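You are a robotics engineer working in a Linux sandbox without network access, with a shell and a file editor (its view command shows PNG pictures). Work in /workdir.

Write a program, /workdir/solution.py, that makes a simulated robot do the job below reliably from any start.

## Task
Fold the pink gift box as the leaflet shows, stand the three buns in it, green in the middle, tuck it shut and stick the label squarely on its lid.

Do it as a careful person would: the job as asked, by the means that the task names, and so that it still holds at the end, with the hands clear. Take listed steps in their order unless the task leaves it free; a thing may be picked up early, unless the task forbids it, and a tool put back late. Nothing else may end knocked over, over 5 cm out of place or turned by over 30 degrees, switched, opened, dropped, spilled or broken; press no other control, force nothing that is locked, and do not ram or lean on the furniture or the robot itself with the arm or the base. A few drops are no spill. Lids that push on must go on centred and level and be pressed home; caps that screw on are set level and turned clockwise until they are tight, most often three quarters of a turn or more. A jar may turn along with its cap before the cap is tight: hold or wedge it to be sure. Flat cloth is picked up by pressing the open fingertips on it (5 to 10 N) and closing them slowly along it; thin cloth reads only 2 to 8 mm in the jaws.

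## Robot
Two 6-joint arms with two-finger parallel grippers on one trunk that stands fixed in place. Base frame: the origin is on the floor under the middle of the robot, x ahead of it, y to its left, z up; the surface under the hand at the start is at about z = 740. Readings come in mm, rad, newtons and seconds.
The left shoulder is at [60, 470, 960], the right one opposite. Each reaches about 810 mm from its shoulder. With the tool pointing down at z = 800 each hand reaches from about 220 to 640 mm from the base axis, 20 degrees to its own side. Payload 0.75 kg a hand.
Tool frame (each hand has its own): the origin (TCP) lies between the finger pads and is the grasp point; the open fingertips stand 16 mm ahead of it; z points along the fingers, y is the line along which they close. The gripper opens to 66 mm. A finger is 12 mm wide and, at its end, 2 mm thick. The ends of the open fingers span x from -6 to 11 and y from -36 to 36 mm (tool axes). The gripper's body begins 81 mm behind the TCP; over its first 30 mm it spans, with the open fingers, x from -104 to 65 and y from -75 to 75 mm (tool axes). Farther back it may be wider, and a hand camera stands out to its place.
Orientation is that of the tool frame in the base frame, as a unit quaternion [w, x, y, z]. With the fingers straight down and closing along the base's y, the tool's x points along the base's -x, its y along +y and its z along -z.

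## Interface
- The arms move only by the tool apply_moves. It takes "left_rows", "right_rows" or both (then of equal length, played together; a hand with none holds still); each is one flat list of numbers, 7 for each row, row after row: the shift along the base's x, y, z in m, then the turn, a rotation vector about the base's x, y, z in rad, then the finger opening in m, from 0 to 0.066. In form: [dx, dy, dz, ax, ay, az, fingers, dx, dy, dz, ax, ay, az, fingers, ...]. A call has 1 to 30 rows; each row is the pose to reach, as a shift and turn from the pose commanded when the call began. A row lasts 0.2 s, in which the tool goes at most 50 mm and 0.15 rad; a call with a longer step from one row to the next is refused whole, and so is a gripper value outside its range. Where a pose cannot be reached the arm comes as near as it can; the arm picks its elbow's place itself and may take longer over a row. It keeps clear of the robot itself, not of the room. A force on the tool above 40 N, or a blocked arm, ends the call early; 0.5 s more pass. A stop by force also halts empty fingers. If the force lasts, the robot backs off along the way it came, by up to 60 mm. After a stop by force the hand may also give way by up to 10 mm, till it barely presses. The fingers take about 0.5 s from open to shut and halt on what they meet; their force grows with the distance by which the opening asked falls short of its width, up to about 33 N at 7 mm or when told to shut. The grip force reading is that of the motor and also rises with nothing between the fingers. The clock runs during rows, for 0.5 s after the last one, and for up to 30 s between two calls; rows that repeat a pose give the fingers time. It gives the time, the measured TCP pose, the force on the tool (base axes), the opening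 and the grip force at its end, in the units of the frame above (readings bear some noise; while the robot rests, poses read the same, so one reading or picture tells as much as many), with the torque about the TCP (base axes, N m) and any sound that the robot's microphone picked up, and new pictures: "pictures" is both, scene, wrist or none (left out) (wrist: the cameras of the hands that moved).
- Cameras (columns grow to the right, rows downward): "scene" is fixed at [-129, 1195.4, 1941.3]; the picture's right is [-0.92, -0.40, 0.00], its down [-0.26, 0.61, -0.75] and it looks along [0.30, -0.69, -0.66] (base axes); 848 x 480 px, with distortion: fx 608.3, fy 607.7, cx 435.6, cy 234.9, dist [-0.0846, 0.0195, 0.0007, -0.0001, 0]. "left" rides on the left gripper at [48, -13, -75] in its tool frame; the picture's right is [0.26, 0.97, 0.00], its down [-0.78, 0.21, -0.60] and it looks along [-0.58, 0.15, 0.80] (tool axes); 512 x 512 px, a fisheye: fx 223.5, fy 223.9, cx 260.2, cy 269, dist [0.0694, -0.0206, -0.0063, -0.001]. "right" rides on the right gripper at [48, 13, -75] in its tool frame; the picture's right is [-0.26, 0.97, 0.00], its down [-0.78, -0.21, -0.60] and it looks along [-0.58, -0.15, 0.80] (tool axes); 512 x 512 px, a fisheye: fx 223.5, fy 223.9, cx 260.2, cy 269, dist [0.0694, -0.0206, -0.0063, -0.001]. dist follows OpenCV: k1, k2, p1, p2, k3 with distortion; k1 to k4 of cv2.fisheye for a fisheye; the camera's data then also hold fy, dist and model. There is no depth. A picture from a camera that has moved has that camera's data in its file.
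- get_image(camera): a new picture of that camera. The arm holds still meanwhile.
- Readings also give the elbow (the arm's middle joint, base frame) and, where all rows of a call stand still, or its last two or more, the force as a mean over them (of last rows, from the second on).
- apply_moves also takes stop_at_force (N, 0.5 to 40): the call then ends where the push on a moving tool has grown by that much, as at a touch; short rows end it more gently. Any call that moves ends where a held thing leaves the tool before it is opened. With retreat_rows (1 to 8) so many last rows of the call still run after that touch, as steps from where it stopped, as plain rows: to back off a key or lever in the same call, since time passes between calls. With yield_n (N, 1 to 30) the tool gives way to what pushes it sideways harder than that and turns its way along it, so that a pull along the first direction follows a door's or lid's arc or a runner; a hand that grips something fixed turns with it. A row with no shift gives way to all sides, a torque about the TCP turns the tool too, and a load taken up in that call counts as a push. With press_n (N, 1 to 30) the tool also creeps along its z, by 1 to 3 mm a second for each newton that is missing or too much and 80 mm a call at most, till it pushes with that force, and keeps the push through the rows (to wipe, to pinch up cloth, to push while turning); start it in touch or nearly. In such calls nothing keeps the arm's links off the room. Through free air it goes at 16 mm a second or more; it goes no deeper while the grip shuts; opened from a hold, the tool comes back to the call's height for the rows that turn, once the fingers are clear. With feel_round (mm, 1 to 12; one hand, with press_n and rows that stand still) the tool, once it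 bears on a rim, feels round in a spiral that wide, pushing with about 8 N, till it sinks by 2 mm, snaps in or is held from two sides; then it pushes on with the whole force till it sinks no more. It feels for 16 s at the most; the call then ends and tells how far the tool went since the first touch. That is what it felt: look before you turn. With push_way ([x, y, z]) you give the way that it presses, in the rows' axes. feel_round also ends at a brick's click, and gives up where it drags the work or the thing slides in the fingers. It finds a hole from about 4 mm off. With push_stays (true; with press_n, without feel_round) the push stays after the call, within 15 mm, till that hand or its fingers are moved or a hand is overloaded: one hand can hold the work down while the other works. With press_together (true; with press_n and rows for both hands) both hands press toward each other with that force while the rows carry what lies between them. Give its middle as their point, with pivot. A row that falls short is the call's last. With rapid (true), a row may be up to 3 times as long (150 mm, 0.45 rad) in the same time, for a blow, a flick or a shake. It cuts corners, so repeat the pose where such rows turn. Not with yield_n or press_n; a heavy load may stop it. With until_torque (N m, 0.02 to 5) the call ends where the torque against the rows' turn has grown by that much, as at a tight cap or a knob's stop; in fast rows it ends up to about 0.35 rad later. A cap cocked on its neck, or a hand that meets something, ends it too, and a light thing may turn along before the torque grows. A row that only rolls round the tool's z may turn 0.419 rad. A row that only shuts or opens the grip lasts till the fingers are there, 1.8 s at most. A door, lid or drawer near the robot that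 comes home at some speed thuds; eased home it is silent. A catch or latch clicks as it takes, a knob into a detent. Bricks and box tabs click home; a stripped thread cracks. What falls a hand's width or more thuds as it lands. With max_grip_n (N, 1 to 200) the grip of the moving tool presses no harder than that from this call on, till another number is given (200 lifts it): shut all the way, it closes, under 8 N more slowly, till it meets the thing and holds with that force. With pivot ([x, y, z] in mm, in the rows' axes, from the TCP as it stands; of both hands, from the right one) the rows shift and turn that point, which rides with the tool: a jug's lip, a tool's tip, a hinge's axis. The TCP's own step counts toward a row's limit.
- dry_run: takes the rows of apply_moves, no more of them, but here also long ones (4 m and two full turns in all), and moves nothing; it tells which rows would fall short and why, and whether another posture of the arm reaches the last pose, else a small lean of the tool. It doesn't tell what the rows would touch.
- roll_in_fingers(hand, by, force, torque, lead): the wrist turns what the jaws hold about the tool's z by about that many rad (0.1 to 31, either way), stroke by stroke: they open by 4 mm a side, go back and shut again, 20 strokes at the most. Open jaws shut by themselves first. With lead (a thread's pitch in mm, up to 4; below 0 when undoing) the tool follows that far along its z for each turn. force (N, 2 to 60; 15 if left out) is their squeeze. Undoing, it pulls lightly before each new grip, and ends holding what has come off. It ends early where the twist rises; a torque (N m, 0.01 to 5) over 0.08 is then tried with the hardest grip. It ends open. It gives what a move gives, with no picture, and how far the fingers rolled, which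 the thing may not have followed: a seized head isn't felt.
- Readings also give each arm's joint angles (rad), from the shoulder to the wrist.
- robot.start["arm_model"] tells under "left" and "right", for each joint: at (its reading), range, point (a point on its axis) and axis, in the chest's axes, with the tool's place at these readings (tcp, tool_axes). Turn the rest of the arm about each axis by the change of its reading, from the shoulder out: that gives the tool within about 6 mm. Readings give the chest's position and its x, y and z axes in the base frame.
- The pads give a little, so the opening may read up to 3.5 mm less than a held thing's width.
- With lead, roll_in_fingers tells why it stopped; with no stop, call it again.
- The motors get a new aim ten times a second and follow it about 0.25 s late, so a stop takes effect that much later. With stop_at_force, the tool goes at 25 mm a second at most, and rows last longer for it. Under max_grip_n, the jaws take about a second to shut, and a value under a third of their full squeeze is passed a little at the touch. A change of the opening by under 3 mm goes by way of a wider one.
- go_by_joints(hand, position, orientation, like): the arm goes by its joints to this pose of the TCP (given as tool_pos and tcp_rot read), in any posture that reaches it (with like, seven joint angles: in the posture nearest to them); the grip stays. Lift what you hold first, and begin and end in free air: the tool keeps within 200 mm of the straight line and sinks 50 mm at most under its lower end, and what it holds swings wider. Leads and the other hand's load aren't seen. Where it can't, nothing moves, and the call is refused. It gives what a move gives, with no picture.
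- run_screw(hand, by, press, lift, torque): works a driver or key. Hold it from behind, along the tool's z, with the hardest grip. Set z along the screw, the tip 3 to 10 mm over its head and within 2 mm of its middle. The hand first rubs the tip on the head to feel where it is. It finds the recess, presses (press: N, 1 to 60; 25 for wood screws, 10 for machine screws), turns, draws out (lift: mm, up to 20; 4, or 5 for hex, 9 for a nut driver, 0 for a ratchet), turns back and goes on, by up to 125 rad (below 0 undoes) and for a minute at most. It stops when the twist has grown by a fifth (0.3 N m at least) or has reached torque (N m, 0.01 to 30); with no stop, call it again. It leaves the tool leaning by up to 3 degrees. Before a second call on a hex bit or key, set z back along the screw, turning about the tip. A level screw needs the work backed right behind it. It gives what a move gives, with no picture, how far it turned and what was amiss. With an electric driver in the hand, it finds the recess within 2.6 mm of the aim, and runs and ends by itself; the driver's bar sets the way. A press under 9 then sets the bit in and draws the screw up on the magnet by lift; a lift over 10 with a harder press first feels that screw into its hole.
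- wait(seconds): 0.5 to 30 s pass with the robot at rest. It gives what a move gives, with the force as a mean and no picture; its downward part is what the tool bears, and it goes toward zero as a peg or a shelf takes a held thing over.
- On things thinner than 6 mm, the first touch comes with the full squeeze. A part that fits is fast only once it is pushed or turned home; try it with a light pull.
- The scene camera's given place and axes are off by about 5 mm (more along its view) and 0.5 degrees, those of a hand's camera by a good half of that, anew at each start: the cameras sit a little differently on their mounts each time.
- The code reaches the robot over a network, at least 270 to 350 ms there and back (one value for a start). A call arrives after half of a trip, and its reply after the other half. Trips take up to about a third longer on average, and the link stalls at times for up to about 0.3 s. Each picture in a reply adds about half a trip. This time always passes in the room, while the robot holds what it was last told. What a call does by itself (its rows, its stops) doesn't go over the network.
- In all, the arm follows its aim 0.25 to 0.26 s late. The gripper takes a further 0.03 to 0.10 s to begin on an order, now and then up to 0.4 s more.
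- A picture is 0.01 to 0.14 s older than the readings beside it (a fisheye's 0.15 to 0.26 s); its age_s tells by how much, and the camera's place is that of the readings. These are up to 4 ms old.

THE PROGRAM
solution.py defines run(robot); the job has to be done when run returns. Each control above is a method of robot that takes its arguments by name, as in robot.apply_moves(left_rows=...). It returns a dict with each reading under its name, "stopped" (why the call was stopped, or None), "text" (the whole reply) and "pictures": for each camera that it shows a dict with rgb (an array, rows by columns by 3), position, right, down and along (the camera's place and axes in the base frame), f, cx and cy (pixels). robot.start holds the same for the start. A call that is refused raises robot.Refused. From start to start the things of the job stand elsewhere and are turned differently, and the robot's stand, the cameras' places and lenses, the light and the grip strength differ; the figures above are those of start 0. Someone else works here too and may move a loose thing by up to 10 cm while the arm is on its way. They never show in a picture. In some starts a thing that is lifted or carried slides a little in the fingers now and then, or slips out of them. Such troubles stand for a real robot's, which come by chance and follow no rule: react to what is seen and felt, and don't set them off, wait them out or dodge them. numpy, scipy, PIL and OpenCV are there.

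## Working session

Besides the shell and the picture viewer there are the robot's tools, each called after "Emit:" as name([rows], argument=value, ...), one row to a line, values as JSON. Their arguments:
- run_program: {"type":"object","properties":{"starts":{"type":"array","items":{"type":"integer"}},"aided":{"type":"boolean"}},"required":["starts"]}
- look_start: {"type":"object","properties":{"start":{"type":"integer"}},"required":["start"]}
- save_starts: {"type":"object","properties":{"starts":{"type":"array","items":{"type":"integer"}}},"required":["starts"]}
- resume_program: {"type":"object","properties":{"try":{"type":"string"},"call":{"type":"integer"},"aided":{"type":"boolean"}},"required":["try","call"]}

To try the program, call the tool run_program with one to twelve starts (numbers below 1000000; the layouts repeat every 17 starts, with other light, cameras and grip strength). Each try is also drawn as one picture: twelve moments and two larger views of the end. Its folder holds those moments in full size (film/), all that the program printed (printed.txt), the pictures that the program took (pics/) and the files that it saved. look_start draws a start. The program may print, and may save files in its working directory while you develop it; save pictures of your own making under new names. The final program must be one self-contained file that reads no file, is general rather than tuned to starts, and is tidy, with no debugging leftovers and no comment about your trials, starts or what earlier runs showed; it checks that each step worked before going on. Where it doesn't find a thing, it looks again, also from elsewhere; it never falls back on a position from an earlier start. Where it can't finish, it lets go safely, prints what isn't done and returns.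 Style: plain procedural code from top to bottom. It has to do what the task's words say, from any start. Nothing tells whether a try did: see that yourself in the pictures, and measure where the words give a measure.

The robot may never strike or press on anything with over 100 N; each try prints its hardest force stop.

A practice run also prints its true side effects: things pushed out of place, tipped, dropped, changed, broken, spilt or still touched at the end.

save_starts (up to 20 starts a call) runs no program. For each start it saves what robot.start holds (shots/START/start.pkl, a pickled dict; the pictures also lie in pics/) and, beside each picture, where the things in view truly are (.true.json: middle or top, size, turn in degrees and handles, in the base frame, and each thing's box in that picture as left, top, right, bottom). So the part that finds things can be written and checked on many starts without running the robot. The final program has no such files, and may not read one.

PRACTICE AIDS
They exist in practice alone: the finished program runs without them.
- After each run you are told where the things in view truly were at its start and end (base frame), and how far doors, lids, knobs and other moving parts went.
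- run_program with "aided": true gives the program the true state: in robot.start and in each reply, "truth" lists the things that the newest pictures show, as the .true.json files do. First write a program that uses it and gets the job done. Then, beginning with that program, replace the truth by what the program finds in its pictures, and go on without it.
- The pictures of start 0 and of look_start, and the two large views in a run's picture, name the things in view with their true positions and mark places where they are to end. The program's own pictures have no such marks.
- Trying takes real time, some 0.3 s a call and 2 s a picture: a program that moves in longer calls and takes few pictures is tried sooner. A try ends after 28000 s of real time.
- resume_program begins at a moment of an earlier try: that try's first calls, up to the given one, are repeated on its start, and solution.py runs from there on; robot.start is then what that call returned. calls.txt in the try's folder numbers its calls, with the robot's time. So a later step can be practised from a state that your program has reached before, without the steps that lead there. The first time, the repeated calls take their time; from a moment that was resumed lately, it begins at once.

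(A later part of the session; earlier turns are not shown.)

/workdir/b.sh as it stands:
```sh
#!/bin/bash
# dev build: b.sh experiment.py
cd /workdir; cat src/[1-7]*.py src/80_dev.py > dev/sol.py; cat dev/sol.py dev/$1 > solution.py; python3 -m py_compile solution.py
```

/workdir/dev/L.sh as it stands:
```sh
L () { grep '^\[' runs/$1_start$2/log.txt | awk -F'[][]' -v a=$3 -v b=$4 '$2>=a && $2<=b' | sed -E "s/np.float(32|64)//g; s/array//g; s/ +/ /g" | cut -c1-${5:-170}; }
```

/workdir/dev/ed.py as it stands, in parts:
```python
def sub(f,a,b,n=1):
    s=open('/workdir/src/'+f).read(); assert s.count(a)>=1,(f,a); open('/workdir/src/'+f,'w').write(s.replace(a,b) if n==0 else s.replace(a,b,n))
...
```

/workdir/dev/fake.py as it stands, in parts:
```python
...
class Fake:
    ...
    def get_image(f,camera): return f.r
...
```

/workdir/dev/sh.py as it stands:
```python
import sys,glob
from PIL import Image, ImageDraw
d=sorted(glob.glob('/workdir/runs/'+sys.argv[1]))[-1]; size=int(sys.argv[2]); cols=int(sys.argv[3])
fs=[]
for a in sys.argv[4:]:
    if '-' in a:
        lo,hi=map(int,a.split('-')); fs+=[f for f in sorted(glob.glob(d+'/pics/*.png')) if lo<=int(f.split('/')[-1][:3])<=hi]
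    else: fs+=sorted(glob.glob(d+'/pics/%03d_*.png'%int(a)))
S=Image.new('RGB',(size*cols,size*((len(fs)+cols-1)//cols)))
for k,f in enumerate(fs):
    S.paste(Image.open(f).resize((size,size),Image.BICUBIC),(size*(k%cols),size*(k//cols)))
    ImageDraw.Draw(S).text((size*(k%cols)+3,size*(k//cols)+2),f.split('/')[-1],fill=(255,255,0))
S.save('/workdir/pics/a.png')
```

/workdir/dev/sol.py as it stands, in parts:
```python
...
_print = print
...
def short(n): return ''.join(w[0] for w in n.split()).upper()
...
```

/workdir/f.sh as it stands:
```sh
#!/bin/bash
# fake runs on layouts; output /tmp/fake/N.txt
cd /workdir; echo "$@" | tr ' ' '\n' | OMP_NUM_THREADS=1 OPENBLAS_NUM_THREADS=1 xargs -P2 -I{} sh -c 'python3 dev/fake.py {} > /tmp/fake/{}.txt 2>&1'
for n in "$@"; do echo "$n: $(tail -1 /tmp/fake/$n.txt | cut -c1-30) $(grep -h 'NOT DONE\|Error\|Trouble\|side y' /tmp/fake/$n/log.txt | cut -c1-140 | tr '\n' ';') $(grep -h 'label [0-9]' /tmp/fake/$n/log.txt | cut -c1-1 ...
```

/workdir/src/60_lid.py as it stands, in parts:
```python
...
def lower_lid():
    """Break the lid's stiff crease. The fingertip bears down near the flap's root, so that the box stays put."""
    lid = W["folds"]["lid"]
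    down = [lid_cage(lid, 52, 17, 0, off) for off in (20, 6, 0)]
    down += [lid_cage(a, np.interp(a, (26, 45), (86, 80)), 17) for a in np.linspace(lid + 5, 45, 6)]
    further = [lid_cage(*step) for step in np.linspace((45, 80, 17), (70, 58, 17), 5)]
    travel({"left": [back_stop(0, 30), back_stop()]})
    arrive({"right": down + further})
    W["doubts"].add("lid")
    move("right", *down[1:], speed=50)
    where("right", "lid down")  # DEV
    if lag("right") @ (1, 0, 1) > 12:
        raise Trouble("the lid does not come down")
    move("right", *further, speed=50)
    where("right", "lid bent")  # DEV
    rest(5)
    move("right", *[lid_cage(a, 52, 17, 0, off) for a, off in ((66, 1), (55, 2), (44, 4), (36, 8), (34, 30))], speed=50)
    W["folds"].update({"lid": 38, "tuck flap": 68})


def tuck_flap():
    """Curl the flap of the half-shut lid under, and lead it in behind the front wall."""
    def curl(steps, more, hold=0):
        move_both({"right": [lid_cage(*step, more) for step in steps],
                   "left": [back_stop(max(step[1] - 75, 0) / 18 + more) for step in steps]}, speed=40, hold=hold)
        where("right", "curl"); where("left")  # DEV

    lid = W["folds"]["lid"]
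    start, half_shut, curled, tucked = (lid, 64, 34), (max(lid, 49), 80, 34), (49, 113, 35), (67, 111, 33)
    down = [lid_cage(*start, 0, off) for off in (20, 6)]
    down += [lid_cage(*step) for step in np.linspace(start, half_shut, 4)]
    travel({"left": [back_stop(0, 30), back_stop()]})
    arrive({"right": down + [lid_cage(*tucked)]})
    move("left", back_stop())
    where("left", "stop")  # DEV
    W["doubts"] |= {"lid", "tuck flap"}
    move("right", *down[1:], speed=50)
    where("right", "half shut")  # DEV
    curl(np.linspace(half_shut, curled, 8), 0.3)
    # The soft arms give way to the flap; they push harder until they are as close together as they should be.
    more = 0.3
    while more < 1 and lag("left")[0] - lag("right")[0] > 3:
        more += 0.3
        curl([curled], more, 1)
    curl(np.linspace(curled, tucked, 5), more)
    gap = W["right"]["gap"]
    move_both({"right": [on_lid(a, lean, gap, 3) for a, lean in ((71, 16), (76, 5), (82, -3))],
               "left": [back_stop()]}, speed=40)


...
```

Emit:
resume_program(try="077_start55", call=359, aided=true)

```text
start 55: the program ran to its end; ended at 1177 s after 66 calls; force stops 0; side effects: none; picture: runs/089_start55/film.png
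truly, at the start (base frame, mm): pink gift box middle [341.0, 26.0, 741.0], turned -123.0 degrees; purple cased bun middle [258.0, 278.0, 759.0], turned -66.0 degrees; green cased bun middle [381.0, 345.0, 759.0], turned -43.0 degrees; purple cased bun middle [499.0, 321.0, 759.0], turned 49.0 degrees; order label middle [452.0, -350.0, 815.0], turned -93.0 degrees; pink gift box right outer wall middle [268.0, -85.0, 741.0], turned to -0.0 degrees (shut 90.0, open 0.0); pink gift box left inner wall middle [449.0, 190.0, 741.0], turned to -0.0 degrees (shut 90.0, open 0.0); pink gift box right wall top middle [250.0, -112.0, 741.0], turned to -0.0 degrees (shut 90.0, open 0.0); pink gift box right back ear middle [339.0, -120.0, 741.0], turned to 0.0 degrees (shut 90.0, open 0.0); pink gift box right front ear middle [207.0, -33.0, 741.0], turned to -0.0 degrees (shut 90.0, open 0.0); pink gift box right inner wall middle [233.0, -138.0, 741.0], turned to 0.0 degrees (shut 90.0, open 0.0); pink gift box left wall top middle [431.0, 164.0, 741.0], turned to -0.0 degrees (shut 90.0, open 0.0); pink gift box left front ear middle [342.0, 172.0, 741.0], turned to -0.0 degrees (shut 90.0, open 0.0); pink gift box back wall middle [408.0, -18.0, 741.0], turned to -0.0 degrees (shut 90.0, open 0.0); pink gift box front wall middle [274.0, 70.0, 741.0], turned to 0.0 degrees (shut 90.0, open 0.0); pink gift box left outer wall middle [413.0, 137.0, 741.0], turned to -0.0 degrees (shut 90.0, open 0.0)
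truly, at the end (base frame, mm): pink gift box middle [355.0, -4.0, 741.0], turned -76.0 degrees; order label middle [452.0, -350.0, 815.0], turned -93.0 degrees; label feeder middle [500.0, -352.0, 777.0], turned -93.0 degrees; pink gift box left wall top middle [330.0, 93.0, 799.0], turned to 92.9 degrees (shut 90.0, open 0.0); pink gift box right wall top middle [380.0, -101.0, 800.0], turned to 88.2 degrees (shut 90.0, open 0.0); pink gift box right front ear middle [349.0, -109.0, 771.0], turned to 89.4 degrees (shut 90.0, open 0.0); pink gift box left outer wall middle [329.0, 96.0, 771.0], turned to 89.5 degrees (shut 90.0, open 0.0); pink gift box left inner wall middle [331.0, 89.0, 771.0], turned to 86.3 degrees (shut 90.0, open 0.0); pink gift box left lid wing middle [333.0, 86.0, 776.0], turned to 88.9 degrees (shut 90.0, open 0.0); pink gift box right outer wall middle [381.0, -104.0, 771.0], turned to 89.5 degrees (shut 90.0, open 0.0); pink gift box right lid wing middle [379.0, -92.0, 776.0], turned to 91.3 degrees (shut 90.0, open 0.0); pink gift box front wall middle [302.0, -18.0, 770.0], turned to 84.3 degrees (shut 90.0, open 0.0); pink gift box tuck flap middle [308.0, -16.0, 769.0], turned to 87.8 degrees (shut 90.0, open 0.0); pink gift box lid middle [356.0, -4.0, 797.0], turned to 91.6 degrees (shut 90.0, open 0.0); pink gift box back wall middle [404.0, 9.0, 771.0], turned to 91.0 degrees (shut 90.0, open 0.0)
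truly, parts that move: pink gift box right outer wall turns from 90 (shut) to 0 (open) degrees: -0 at the start, -0.7 to 93.7 on the way, 89.5 at the end; pink gift box left inner wall turns from 90 (shut) to 0 (open) degrees: -0 at the start, -0 to 99.1 on the way, 86.3 at the end; pink gift box right wall top turns from 90 (shut) to 0 (open) degrees: -0 at the start, -0 to 97.9 on the way, 88.2 at the end; pink gift box right back ear turns from 90 (shut) to 0 (open) degrees: 0 at the start, -7.1 to 131 on the way, 89.4 at the end; pink gift box right front ear turns from 90 (shut) to 0 (open) degrees: -0 at the start, -28.4 to 140.8 on the way, 89.4 at the end; pink gift box right inner wall turns from 90 (shut) to 0 (open) degrees: 0 at the start, -0.1 to 101.5 on the way, 91.1 at the end; pink gift box left wall top turns from 90 (shut) to 0 (open) degrees: -0 at the start, -0 to 95.8 on the way, 92.9 at the end; pink gift box left front ear turns from 90 (shut) to 0 (open) degrees: -0 at the start, -28.4 to 145.2 on the way, 89.4 at the end
```

```bash
cd /workdir; . dev/L.sh; L 089 55 0 999 130 | grep -v 'apply_moves\|^\[[0-9]*\] [lr] miss'; python3 dev/sh.py 080_start103 400 4 10-75
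```

```text
[359] resumed 077_start55 359
[364] lid down r miss 13.2 1.2 17.7 F 6.9 -4.1 10.4 g 27.6 | 354 -9 742 h14 t1 BW=91 FW=84 LBE=89 LIW=86 LLW=72 LOW=89 LWT=93 L=25
[364] Trouble: the lid does not come down
[373] see l 1 q0.74 [340 -9 14] err [-1. 1.3 0.1] s0.6 L=23/12~4 LLW=80/65~3 LIW=90/84~0
[375] see l 2 q0.75 [340 -9 14] err [-0.9 1. -0.1] s0.6 L=16/12~2 LLW=81/65~3 LIW=90/84~0
[378] wings squeezed l miss -2.2 -1.0 0.0 F -0.6 5.0 1.3 g 26.0 | 357 -11 741 h13 t0 LIW=84 LLW=150 LWT=95 L=9 RBE=89 RIW=91 RLW=1
[382] see l 1 q0.85 [360 -21 15] err [ 0.2 -1.6 -0.2] s0.7 LLW=90/88~2 LIW=90/84~0
[384] see r 1 q0.83 [360 -18 16] err [-0.6 0.9 0.7] s0.6 LIW=90/84~0 RLW=94/91~1
[386] see a 1 q0.59 [361 -16 16] err [0.9 3.8 1.5] s3.0 LIW=90/84~2
[388] shifted l miss 0.5 -0.9 2.2 F 2.2 1.7 -0.6 g 0.0 | 353 -5 741 h15 t0 LBE=91 LFE=91 LLW=88 RFE=90 ROW=90
[391] see r 1 q0.83 [344 -1 15] err [0.3 1. 0.3] s0.6 
[394] see a 1 q0.79 [340 -1 15] err [-4.5 1.1 0.1] s4.8 
[395] lid down r miss 0.6 0.9 -3.8 F 3.6 -4.7 1.9 g 27.6 | 359 -3 741 h15 t0 FW=85 LBE=90 L=50 RLW=91 TF=67
[396] lid bent r miss 1.0 1.9 -2.4 F 4.8 -4.1 0.6 g 28.5 | 358 -4 742 h15 t0 LFE=89 L=70 TF=55
[399] see r 1 q0.67 [345 0 14] err [-4.1 -0.1 0. ] s2.9 L=45/41~3 TF=68/55~3
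[401] see r 2 q0.70 [349 0 14] err [0. 0.5 0.2] s0.6 L=41/41~1
[405] stop l miss -0.2 0.6 -3.6 F 4.5 -5.5 -2.8 g 0.0 | 357 -2 741 h14 t0 L=41
[406] half shut r miss -6.9 -2.1 -4.0 F 2.7 -4.9 0.9 g 53.0 | 357 -2 741 h14 t0 L=55 TF=67
[407] curl r miss -2.2 -0.5 -2.1 F -1.2 -4.3 1.2 g 39.4 | 358 -2 741 h14 t0 L=54 TF=112
[408] curl r miss -0.2 1.3 -2.7 F -2.8 -1.1 3.6 g 44.0 | 358 -3 741 h15 t0 L=70
[410] shut r miss -0.4 0.9 -2.7 F -0.8 0.1 6.1 g 43.4 | 353 -5 741 h15 t0 LIW=86 LWT=93 L=91 TF=88
[416] see r 1 q0.79 [345 -3 15] err [-1.7 -0.4 0.4] s1.5 L=82/92~4 TF=100/88~15
[418] see r 2 q0.92 [347 -2 15] err [0.1 0.2 0.5] s0.6 L=88/92~2 TF=87/88~1
[418] MARK tuck call 418 t 1160.0 real 942
[425] final l miss -1.2 -0.6 -3.5 F 0.5 0.2 -1.4 g 65.7 | 355 -4 741 h14 t0 FW=84 LFE=89 LIW=86 LLW=89 LOW=90 LWT=93 L=92 RFE=89 R
[425] real 952
```

View /workdir/pics/a.png

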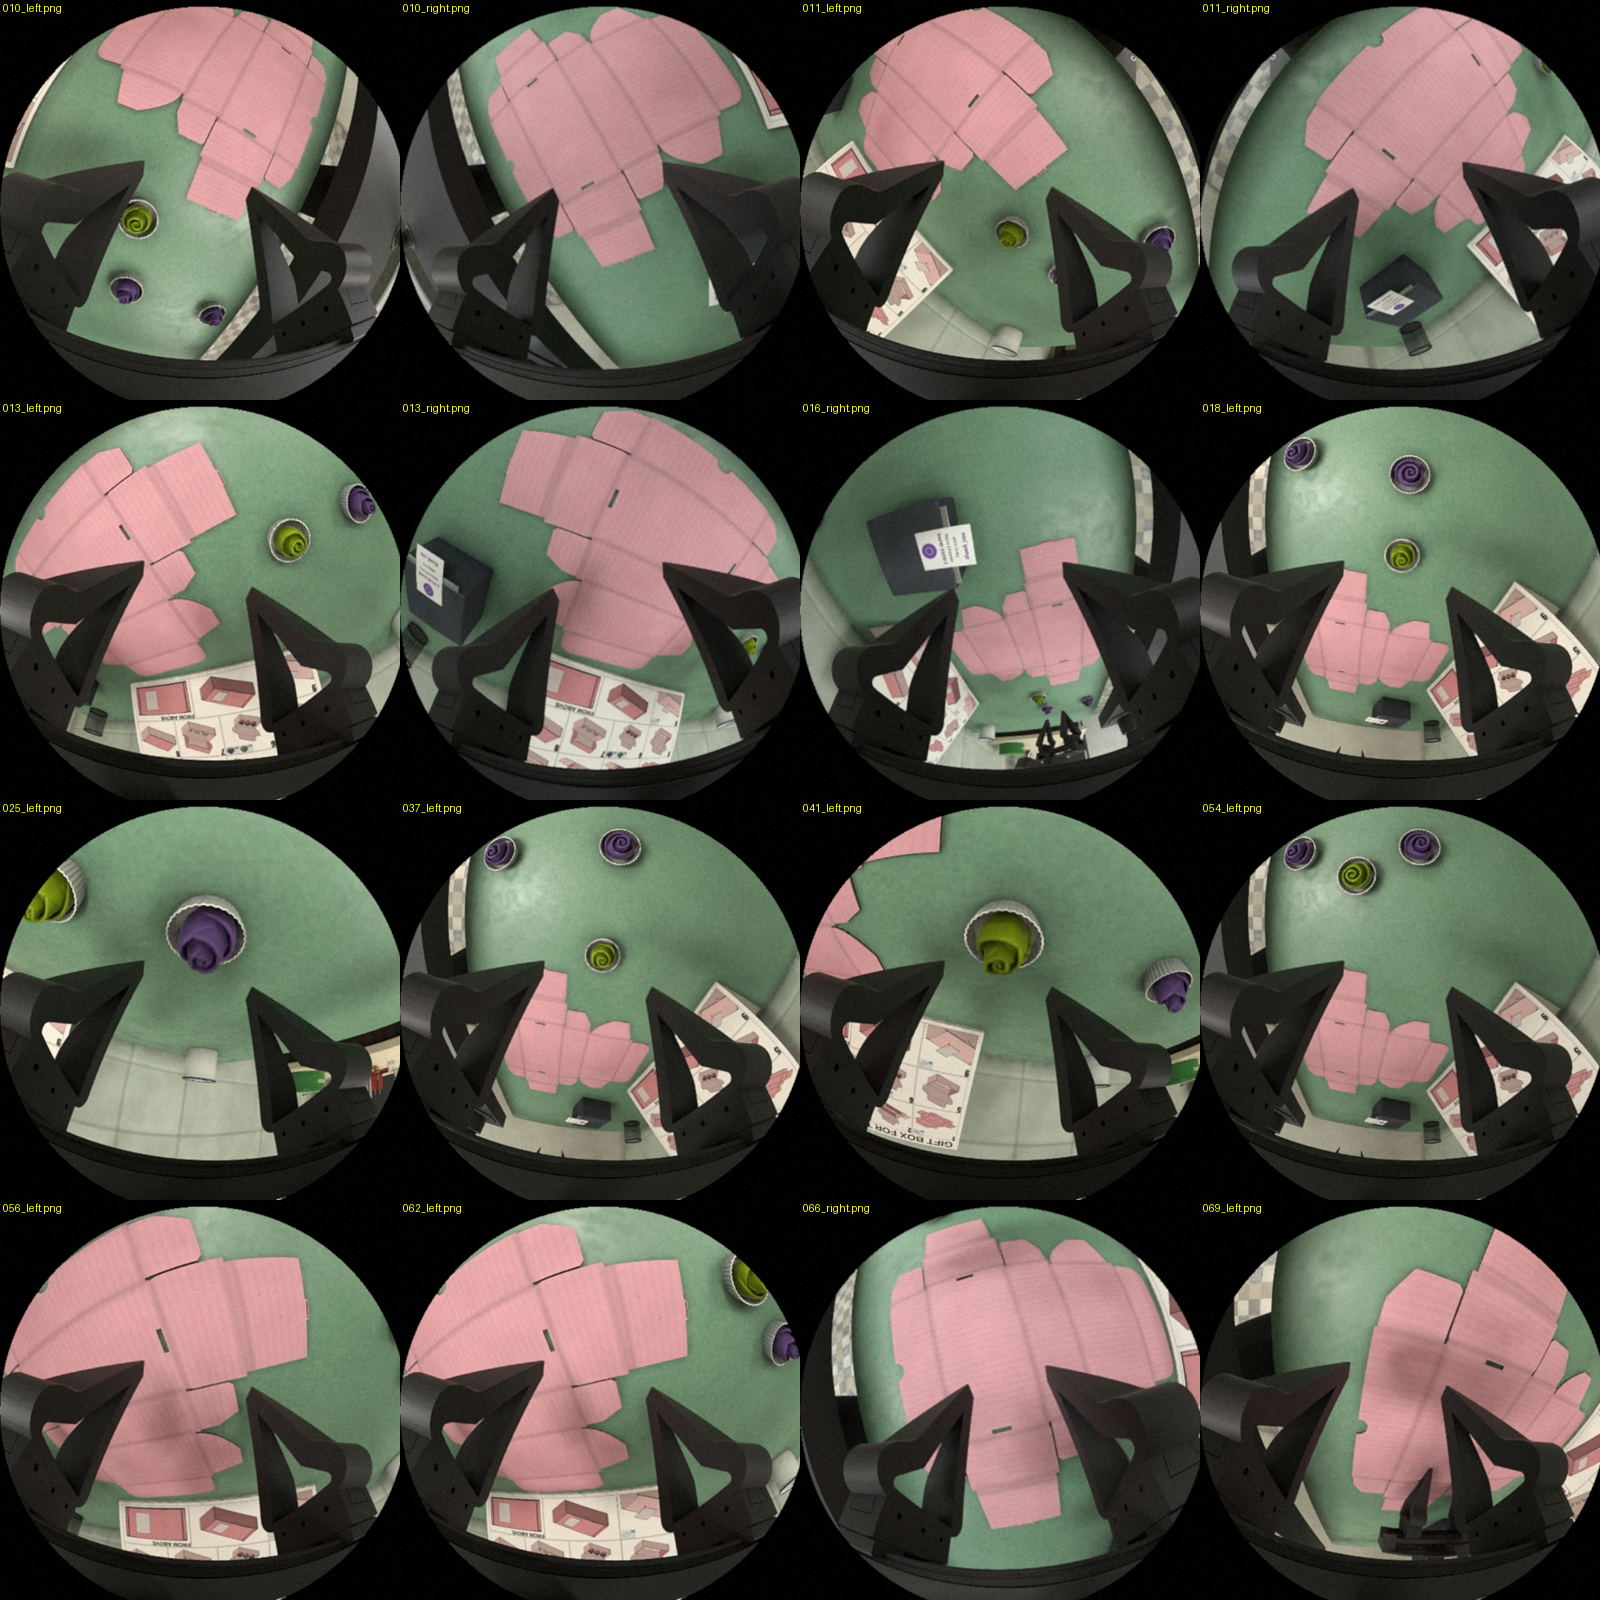

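```bash
cd /workdir; python3 dev/sh.py 080_start103 380 4 70-135; sed -n 64,110p runs/080_start103/calls.txt | sed 's/ s apply_moves//; s/ s get_image/ I/' | tr '\n' ';'; . dev/L.sh; echo; L 081 103 55 90 130
```

```text
64 150.9;65 153.2;66 155.7;67 157.9;68 160.5;69 165.1;70 169.4;71 171.8;72 172.1 I;73 176.3;74 176.6 I;75 180.3;76 184.6;77 185.0 I;78 188.0;79 190.4;80 195.6;81 197.7;82 200.3;83 202.6;84 204.7;85 206.1;86 208.3;87 210.8;88 213.0;89 215.5;90 219.8;91 223.9;92 226.6;93 227.0 I;94 230.7;95 231.0 I;96 235.5;97 235.8 I;98 238.1;99 241.6;100 243.6;101 244.0 I;102 246.2;103 251.1;104 251.4 I;105 254.5;106 256.8;107 262.0;108 264.1;109 266.9;110 269.4;
[56] pried l miss 1.7 -0.5 0.4 F -4.7 5.9 21.1 g 54.6 | 382 31 741 h-1 t0 FW=43
[58] see l 1 q0.83 [378 34 -1] err [ 0.5 -0.2 -0.3] s0.7 FW=18/17~2
[60] raised l miss 1.9 2.0 -2.2 F -7.5 3.5 -0.2 g 21.0 | 389 29 741 h-6 t0 FW=79
[62] pinched l miss 1.8 -0.8 -0.6 F 5.9 -5.7 -2.8 g 2.4 | 385 31 741 h-3 t0 FW=87
[68] over l miss 4.1 -3.2 2.6 F -2.8 2.3 19.4 g 5.9 | 371 38 741 h3 t0 FW=148 LFE=-27 RFE=-27
[73] see l 1 q0.87 [360 43 2] err [-1. 0.4 -0. ] s0.9 FW=88/88~1 LFE=-12/-12~2 RFE=0/-12~1
[73] MARK front call 73 t 178.4 real 151
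[81] pried l miss 1.0 -1.1 0.4 F -6.9 8.1 21.2 g 45.8 | 365 39 742 h2 t0 FW=88 LBE=37 RFE=-12
[83] see l 1 q0.76 [362 42 2] err [ 0.9 -0.4 0. ] s1.5 LBE=14/13~3
[87] up l miss -9.0 -11.5 3.4 F -0.2 -4.6 0.6 g 2.1 | 361 41 743 h4 t1 BW=95 LBE=-8 LFE=-12 RBE=1 ROW=-4 RWT=3
[89] see l 1 q0.71 [356 47 4] err [-1.4 2.3 -0.1] s2.3 BW=41/41~1 LBE=4/4~1
```

View /workdir/pics/a.png

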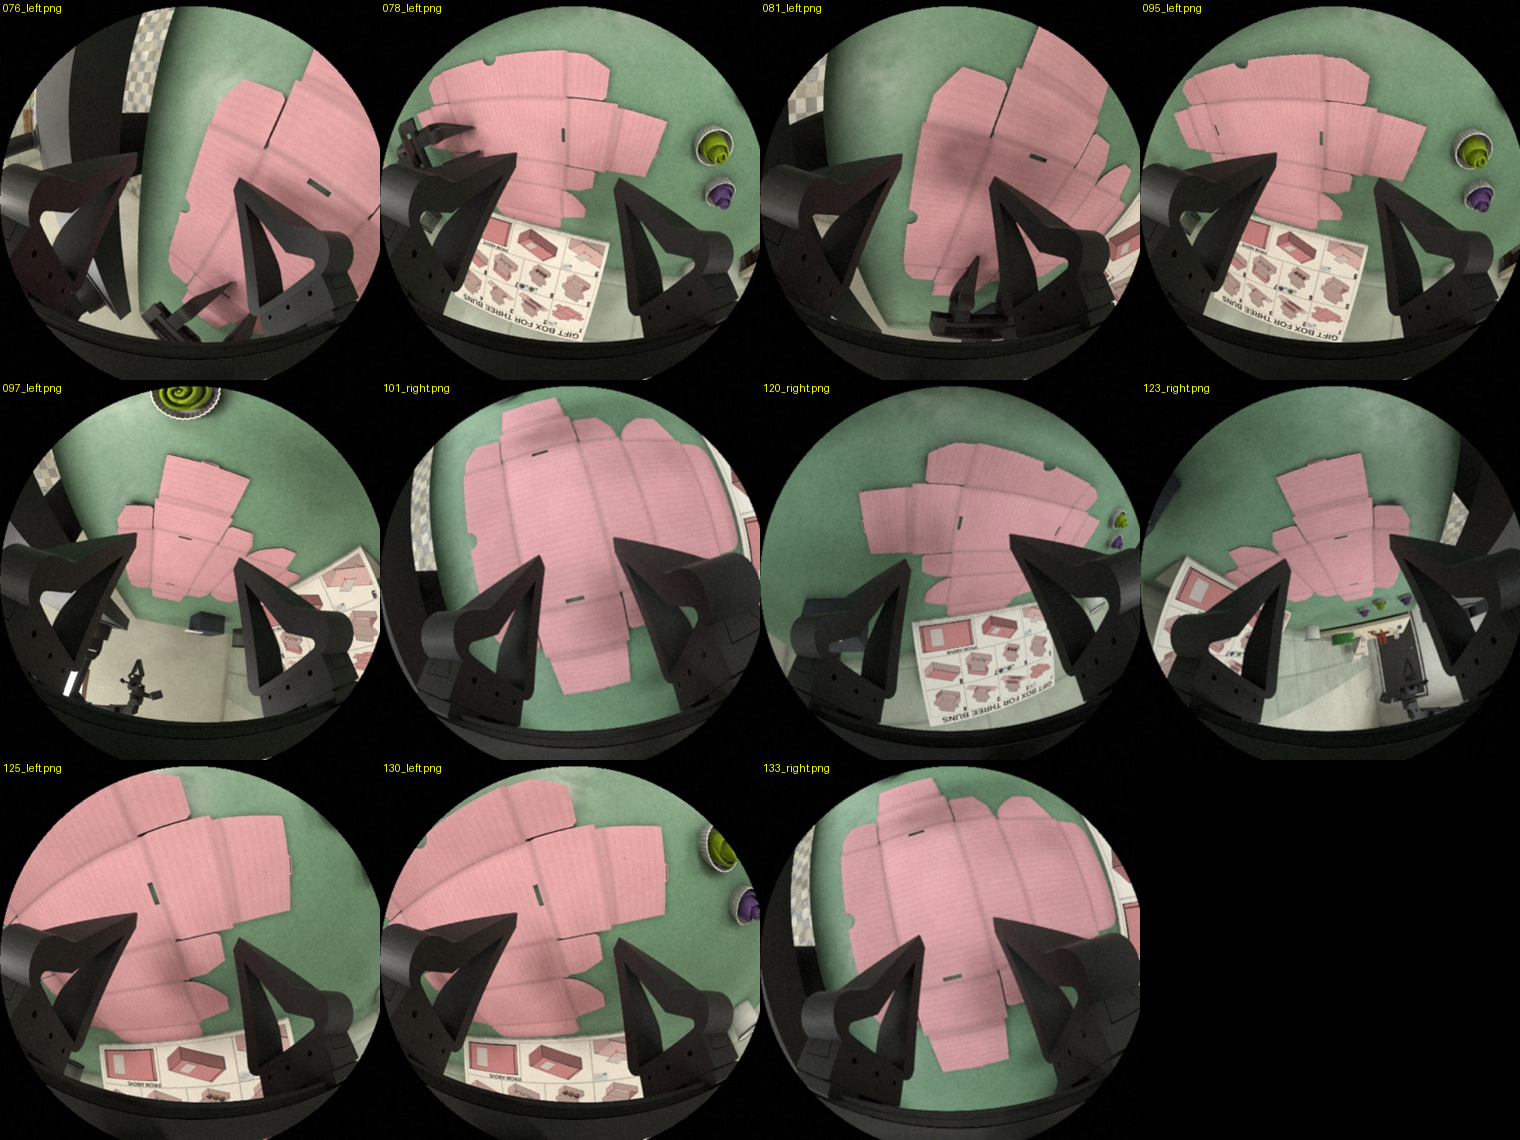

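```bash
cd /workdir; for d in runs/06[3-9]* runs/07[0-7]*; do n=$(grep -c pried $d/log.txt 2>/dev/null); echo -n "${d#runs/}:$n "; done | sed 's/_start/./g'; echo; for d in runs/074* runs/077*; do grep -A1 -m1 pried $d/log.txt | sed -E 's/^\[[0-9]+\] //; s/see l . q.... .*err//' | paste - - | cut -c1-150; done; cat > dev/e52.py <<'E'
def dev(robot):
    for cam in ('left','right','scene'):
        r = robot.r.get_image(camera=cam)
        T = {t['name'].replace('pink gift box ', ''): t for t in r['truth']}
        b = T.get('pink gift box')
    _print(cam, b and (b['centre'], b['yaw'] + 90, b['tilt']), ' '.join('%s=%.0f' % (short(k), v['now']) for k, v in sorted(T.items()) if 'now' in v and abs(v['now']) > 0.7))
    _print({k: v for k, v in robot.start.items() if k.endswith(('pos', 'gap', 'force', 'rot'))})
E
./b.sh e52.py
```

```text
063.10:4 063.11:0 063.13:4 063.14:4 063.15:4 063.16:4 063.2:5 063.3:4 063.4:4 063.5:4 063.7:4 063.8:4 064.7:0 065.7:0 066.10:4 066.11:4 066.14:4 066.17:4 066.18:3 066.26:4 066.29:4 066.5:0 067.14:0 067.31:0 068.18:0 069.18:0 070.18:0 071.19:9 071.20:7 071.21:4 071.22:6 071.23:6 071.24:6 071.25:4 071.27:5 071.28:5 071.30:7 071.32:6 071.33:7 072.30:0 073.30:0 074.34:4 074.35:4 074.36:4 074.37:4 074.38:4 074.39:4 074.40:4 074.41:4 074.42:4 074.43:4 074.44:4 074.45:4 075.35:0 076.37:0 077.46:4 077.47:4 077.48:4 077.49:4 077.50:4 077.51:4 077.52:4 077.53:4 077.54:4 077.55:4 077.56:4 077.62:4 
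pried l miss 0.8 -0.0 0.3 F -6.5 9.4 23.7 g 54.8 | 381 41 741 h1 t0 FW=44	 [ 0.8 -0.4 -0.1] s0.6 FW=18/17~2
pried l miss 0.7 0.6 -0.0 F -7.8 8.8 22.2 g 55.2 | 380 32 741 h-2 t0 FW=44	 [-0.1 -0.   0.1] s0.7 FW=17/17~2
pried l miss 2.2 1.5 0.4 F -6.7 8.9 24.2 g 56.7 | 377 37 741 h-1 t0 FW=45	 [ 0.3 -1.4 -0.1] s0.7 FW=18/19~2
pried l miss 1.5 -0.3 1.0 F -6.5 8.1 22.3 g 56.3 | 379 38 741 h1 t0 FW=45	 [ 0.7 -0.8  0.2] s0.6 FW=19/18~2
pried l miss 1.3 1.4 0.6 F -6.5 8.2 21.4 g 54.7 | 383 34 741 h-1 t0 FW=44	 [ 1.  -1.3  0.1] s0.7 FW=19/18~3
pried l miss 2.0 1.4 -0.2 F -7.0 9.2 20.9 g 55.0 | 375 31 741 h-2 t0 FW=44	 [ 0.3  0.5 -0.2] s0.7 FW=16/17~2
pried l miss 3.6 2.1 0.3 F -5.1 9.0 22.1 g 56.4 | 379 33 741 h-1 t0 FW=45	 [-0.2 -0.2 -0.3] s0.7 FW=17/18~2
pried l miss 2.6 0.6 0.5 F -6.4 10.4 22.9 g 56.9 | 372 35 741 h3 t0 FW=45	 [-0.1 -1.2 -0.4] s0.7 FW=18/18~2
pried l miss 0.3 0.2 0.1 F -7.2 8.2 22.7 g 55.5 | 376 36 741 h1 t0 FW=44	 [-0.8 -0.6 -0.3] s0.7 FW=17/17~2
pried l miss 1.9 2.0 0.4 F -6.3 9.7 23.6 g 56.9 | 383 32 741 h0 t0 FW=46	 [ 0.2 -0.3  0.1] s0.7 FW=18/19~3
pried l miss 1.1 0.5 0.8 F -7.2 7.5 23.5 g 55.2 | 369 40 741 h2 t0 FW=44	 [-0.7 -1.4 -0.4] s0.7 FW=17/17~2
pried l miss 0.7 -0.0 0.5 F -6.8 8.7 23.6 g 56.1 | 382 39 741 h0 t0 FW=45	 [ 0.9 -1.3 -0.5] s0.6 FW=19/18~2
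pried l miss 2.7 1.7 0.6 F -6.8 9.4 22.8 g 57.4 | 375 38 741 h0 t0 FW=46	 [ 0.2 -0.6 -0.2] s0.6 FW=19/19~2
pried l miss 2.5 1.3 0.6 F -8.0 11.0 26.1 g 56.8 | 372 39 741 h0 t0 FW=46	 [ 0.7 -0.8 -0. ] s0.7 FW=18/19~2
pried l miss 3.1 2.1 0.4 F -8.3 11.4 25.2 g 56.9 | 371 39 741 h0 t0 FW=45	 [ 0.4 -0.2 -0.2] s0.6 FW=18/18~2
pried l miss 0.5 0.6 1.0 F -6.3 10.1 24.2 g 55.1 | 372 34 741 h3 t0 FW=44	 [-0.4 -0.5 -0.3] s0.7 FW=16/16~2
pried l miss 3.4 1.7 0.3 F -6.3 9.6 23.2 g 56.8 | 374 34 741 h2 t0 FW=46	 [ 0.2 -1.3 -0.1] s0.7 FW=18/19~2
pried l miss 3.1 -0.9 1.0 F -5.4 8.2 23.5 g 56.6 | 375 35 741 h0 t0 FW=45	 [ 1.7 -1.   0.1] s0.6 FW=19/18~2
pried l miss 2.5 2.1 -0.1 F -8.2 9.3 23.3 g 56.4 | 382 33 741 h-1 t0 FW=45	 [-0.   0.6 -0. ] s0.6 FW=17/17~2
pried l miss 5.0 -0.3 -5.5 F 1.3 0.3 13.0 g 38.2 | 375 34 741 h1 t0 FW=15	 [ 0.4 -1.2 -0. ] s0.7 FW=15/15~2
pried l miss 2.3 2.2 0.9 F -7.1 10.4 21.3 g 54.8 | 378 37 741 h0 t0 FW=44	 [-0.3 -0.9 -0.2] s0.7 FW=16/16~2
pried l miss 2.0 2.6 0.0 F -8.1 9.1 22.2 g 56.1 | 380 37 741 h-3 t0 FW=45	 [ 0.2 -1.2 -0.1] s0.7 FW=18/18~2
pried l miss 1.0 0.5 -0.1 F -8.0 8.8 23.6 g 55.3 | 371 30 741 h-2 t0 FW=43	 [ 0.4 -0.1 -0.1] s0.6 FW=17/17~2
pried l miss 0.6 0.6 0.6 F -9.0 11.6 26.1 g 55.0 | 378 35 741 h0 t0 FW=44	 [ 0.4 -1.2 -0.1] s0.6 FW=18/17~2
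```

Emit:
resume_program(try="080_start103", call=80, aided=true)

```text
start 103: the program ran to its end; ended at 197 s after 3 calls; force stops 1, the hardest at 40 N; side effects: gift box is still touched; picture: runs/090_start103/film.png
truly, at the start (base frame, mm): pink gift box middle [357.0, -48.0, 741.0], turned -89.0 degrees; purple cased bun middle [260.0, 358.0, 759.0], turned -86.0 degrees; green cased bun middle [447.0, 227.0, 759.0], turned -66.0 degrees; purple cased bun middle [426.0, 346.0, 759.0], turned 41.0 degrees; order label middle [495.0, -322.0, 815.0], turned -100.0 degrees; pink gift box front wall middle [277.0, -50.0, 741.0], turned to 0.0 degrees (shut 90.0, open 0.0); pink gift box back wall middle [438.0, -46.0, 741.0], turned to -0.0 degrees (shut 90.0, open 0.0); pink gift box right outer wall middle [360.0, -181.0, 741.0], turned to -0.0 degrees (shut 90.0, open 0.0); pink gift box right front ear middle [281.0, -173.0, 741.0], turned to -0.0 degrees (shut 90.0, open 0.0); pink gift box right back ear middle [439.0, -169.0, 741.0], turned to 0.0 degrees (shut 90.0, open 0.0); pink gift box right wall top middle [361.0, -213.0, 741.0], turned to -0.0 degrees (shut 90.0, open 0.0); pink gift box left outer wall middle [354.0, 84.0, 741.0], turned to -0.0 degrees (shut 90.0, open 0.0); pink gift box left front ear middle [275.0, 72.0, 741.0], turned to -0.0 degrees (shut 90.0, open 0.0); pink gift box left back ear middle [433.0, 76.0, 741.0], turned to 0.0 degrees (shut 90.0, open 0.0); pink gift box lid middle [516.0, -44.0, 741.0], turned to -0.0 degrees (shut 90.0, open 0.0); pink gift box right inner wall middle [362.0, -245.0, 741.0], turned to -0.0 degrees (shut 90.0, open 0.0)
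truly, at the end (base frame, mm): pink gift box middle [389.0, 29.0, 741.0], turned -98.0 degrees; green cased bun middle [356.0, 329.0, 759.0], turned -58.0 degrees; purple cased bun middle [429.0, 388.0, 759.0], turned 41.0 degrees; order label middle [495.0, -322.0, 815.0], turned -100.0 degrees; pink gift box right outer wall middle [371.0, -102.0, 742.0], turned to 0.5 degrees (shut 90.0, open 0.0); pink gift box right back ear middle [451.0, -103.0, 742.0], turned to 0.2 degrees (shut 90.0, open 0.0); pink gift box front wall middle [310.0, 39.0, 749.0], turned to 16.1 degrees (shut 90.0, open 0.0); pink gift box back wall middle [469.0, 18.0, 742.0], turned to 0.2 degrees (shut 90.0, open 0.0); pink gift box left front ear middle [327.0, 161.0, 749.0], turned to 0.0 degrees (shut 90.0, open 0.0); pink gift box right wall top middle [367.0, -134.0, 742.0], turned to 0.0 degrees (shut 90.0, open 0.0); pink gift box right front ear middle [295.0, -82.0, 749.0], turned to 0.0 degrees (shut 90.0, open 0.0); pink gift box left outer wall middle [406.0, 160.0, 742.0], turned to 0.3 degrees (shut 90.0, open 0.0); pink gift box right inner wall middle [363.0, -166.0, 742.0], turned to -0.0 degrees (shut 90.0, open 0.0); pink gift box left wall top middle [410.0, 192.0, 742.0], turned to -0.2 degrees (shut 90.0, open 0.0); pink gift box right lid wing middle [532.0, -104.0, 742.0], turned to 0.1 degrees (shut 90.0, open 0.0); pink gift box left back ear middle [483.0, 140.0, 742.0], turned to 0.0 degrees (shut 90.0, open 0.0)
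truly, parts that move: pink gift box front wall turns from 90 (shut) to 0 (open) degrees: 0 at the start, 0 to 16.1 on the way, 16.1 at the end; pink gift box back wall turns from 90 (shut) to 0 (open) degrees: -0 at the start, -0 to 0.2 on the way, 0.2 at the end; pink gift box right outer wall turns from 90 (shut) to 0 (open) degrees: -0 at the start, -0 to 0.5 on the way, 0.5 at the end; pink gift box right front ear turns from 90 (shut) to 0 (open) degrees: -0 at the start, -0 to -0 on the way, 0 at the end; pink gift box right back ear turns from 90 (shut) to 0 (open) degrees: 0 at the start, 0 to 0.2 on the way, 0.2 at the end; pink gift box right wall top turns from 90 (shut) to 0 (open) degrees: -0 at the start, -0 to 0.1 on the way, 0 at the end; pink gift box left outer wall turns from 90 (shut) to 0 (open) degrees: -0 at the start, -0 to 0.4 on the way, 0.3 at the end; pink gift box left front ear turns from 90 (shut) to 0 (open) degrees: -0 at the start, -0 to -0 on the way, 0 at the end
scene ([389.0, 29.0, 741.0], -8.0, 0) FW=16
{'left_tool_pos': [354.6, 90.9, 818.2], 'left_tcp_rot': [0.201, 0.686, 0.686, -0.136], 'left_ft_force': [-3.1, 2.0, 1.7], 'left_finger_gap': 20.6, 'left_grip_force': 0.1, 'right_tool_pos': [393.6, -39.7, 756.8], 'right_tcp_rot': [-0.143, 0.697, 0.66, 0.241], 'right_ft_force': [3.4, 2.9, 17.9], 'right_finger_gap': 45.1, 'right_grip_force': 0.0}
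```

```bash
cd /workdir; cat > dev/x.py <<'E'
from ed import *
sub('60_lid.py',"(max(lid, 49), 80, 34), (49, 113, 35)","(max(lid, 46), 80, 34), (48, 113, 35)")
sub('60_lid.py','{"lid": 38, "tuck flap": 68}','{"lid": 40, "tuck flap": 62}')
E
python3 dev/x.py; ./b.sh all.py; ./f.sh 0 5
```

```text
0: fake ok 293 calls 884 s [326.  [9] side y [372.  45.   0.]; [266] label 52 
5: fake ok 290 calls 880 s [326.  [9] side y [372.  45.   0.]; [263] label 52 
```

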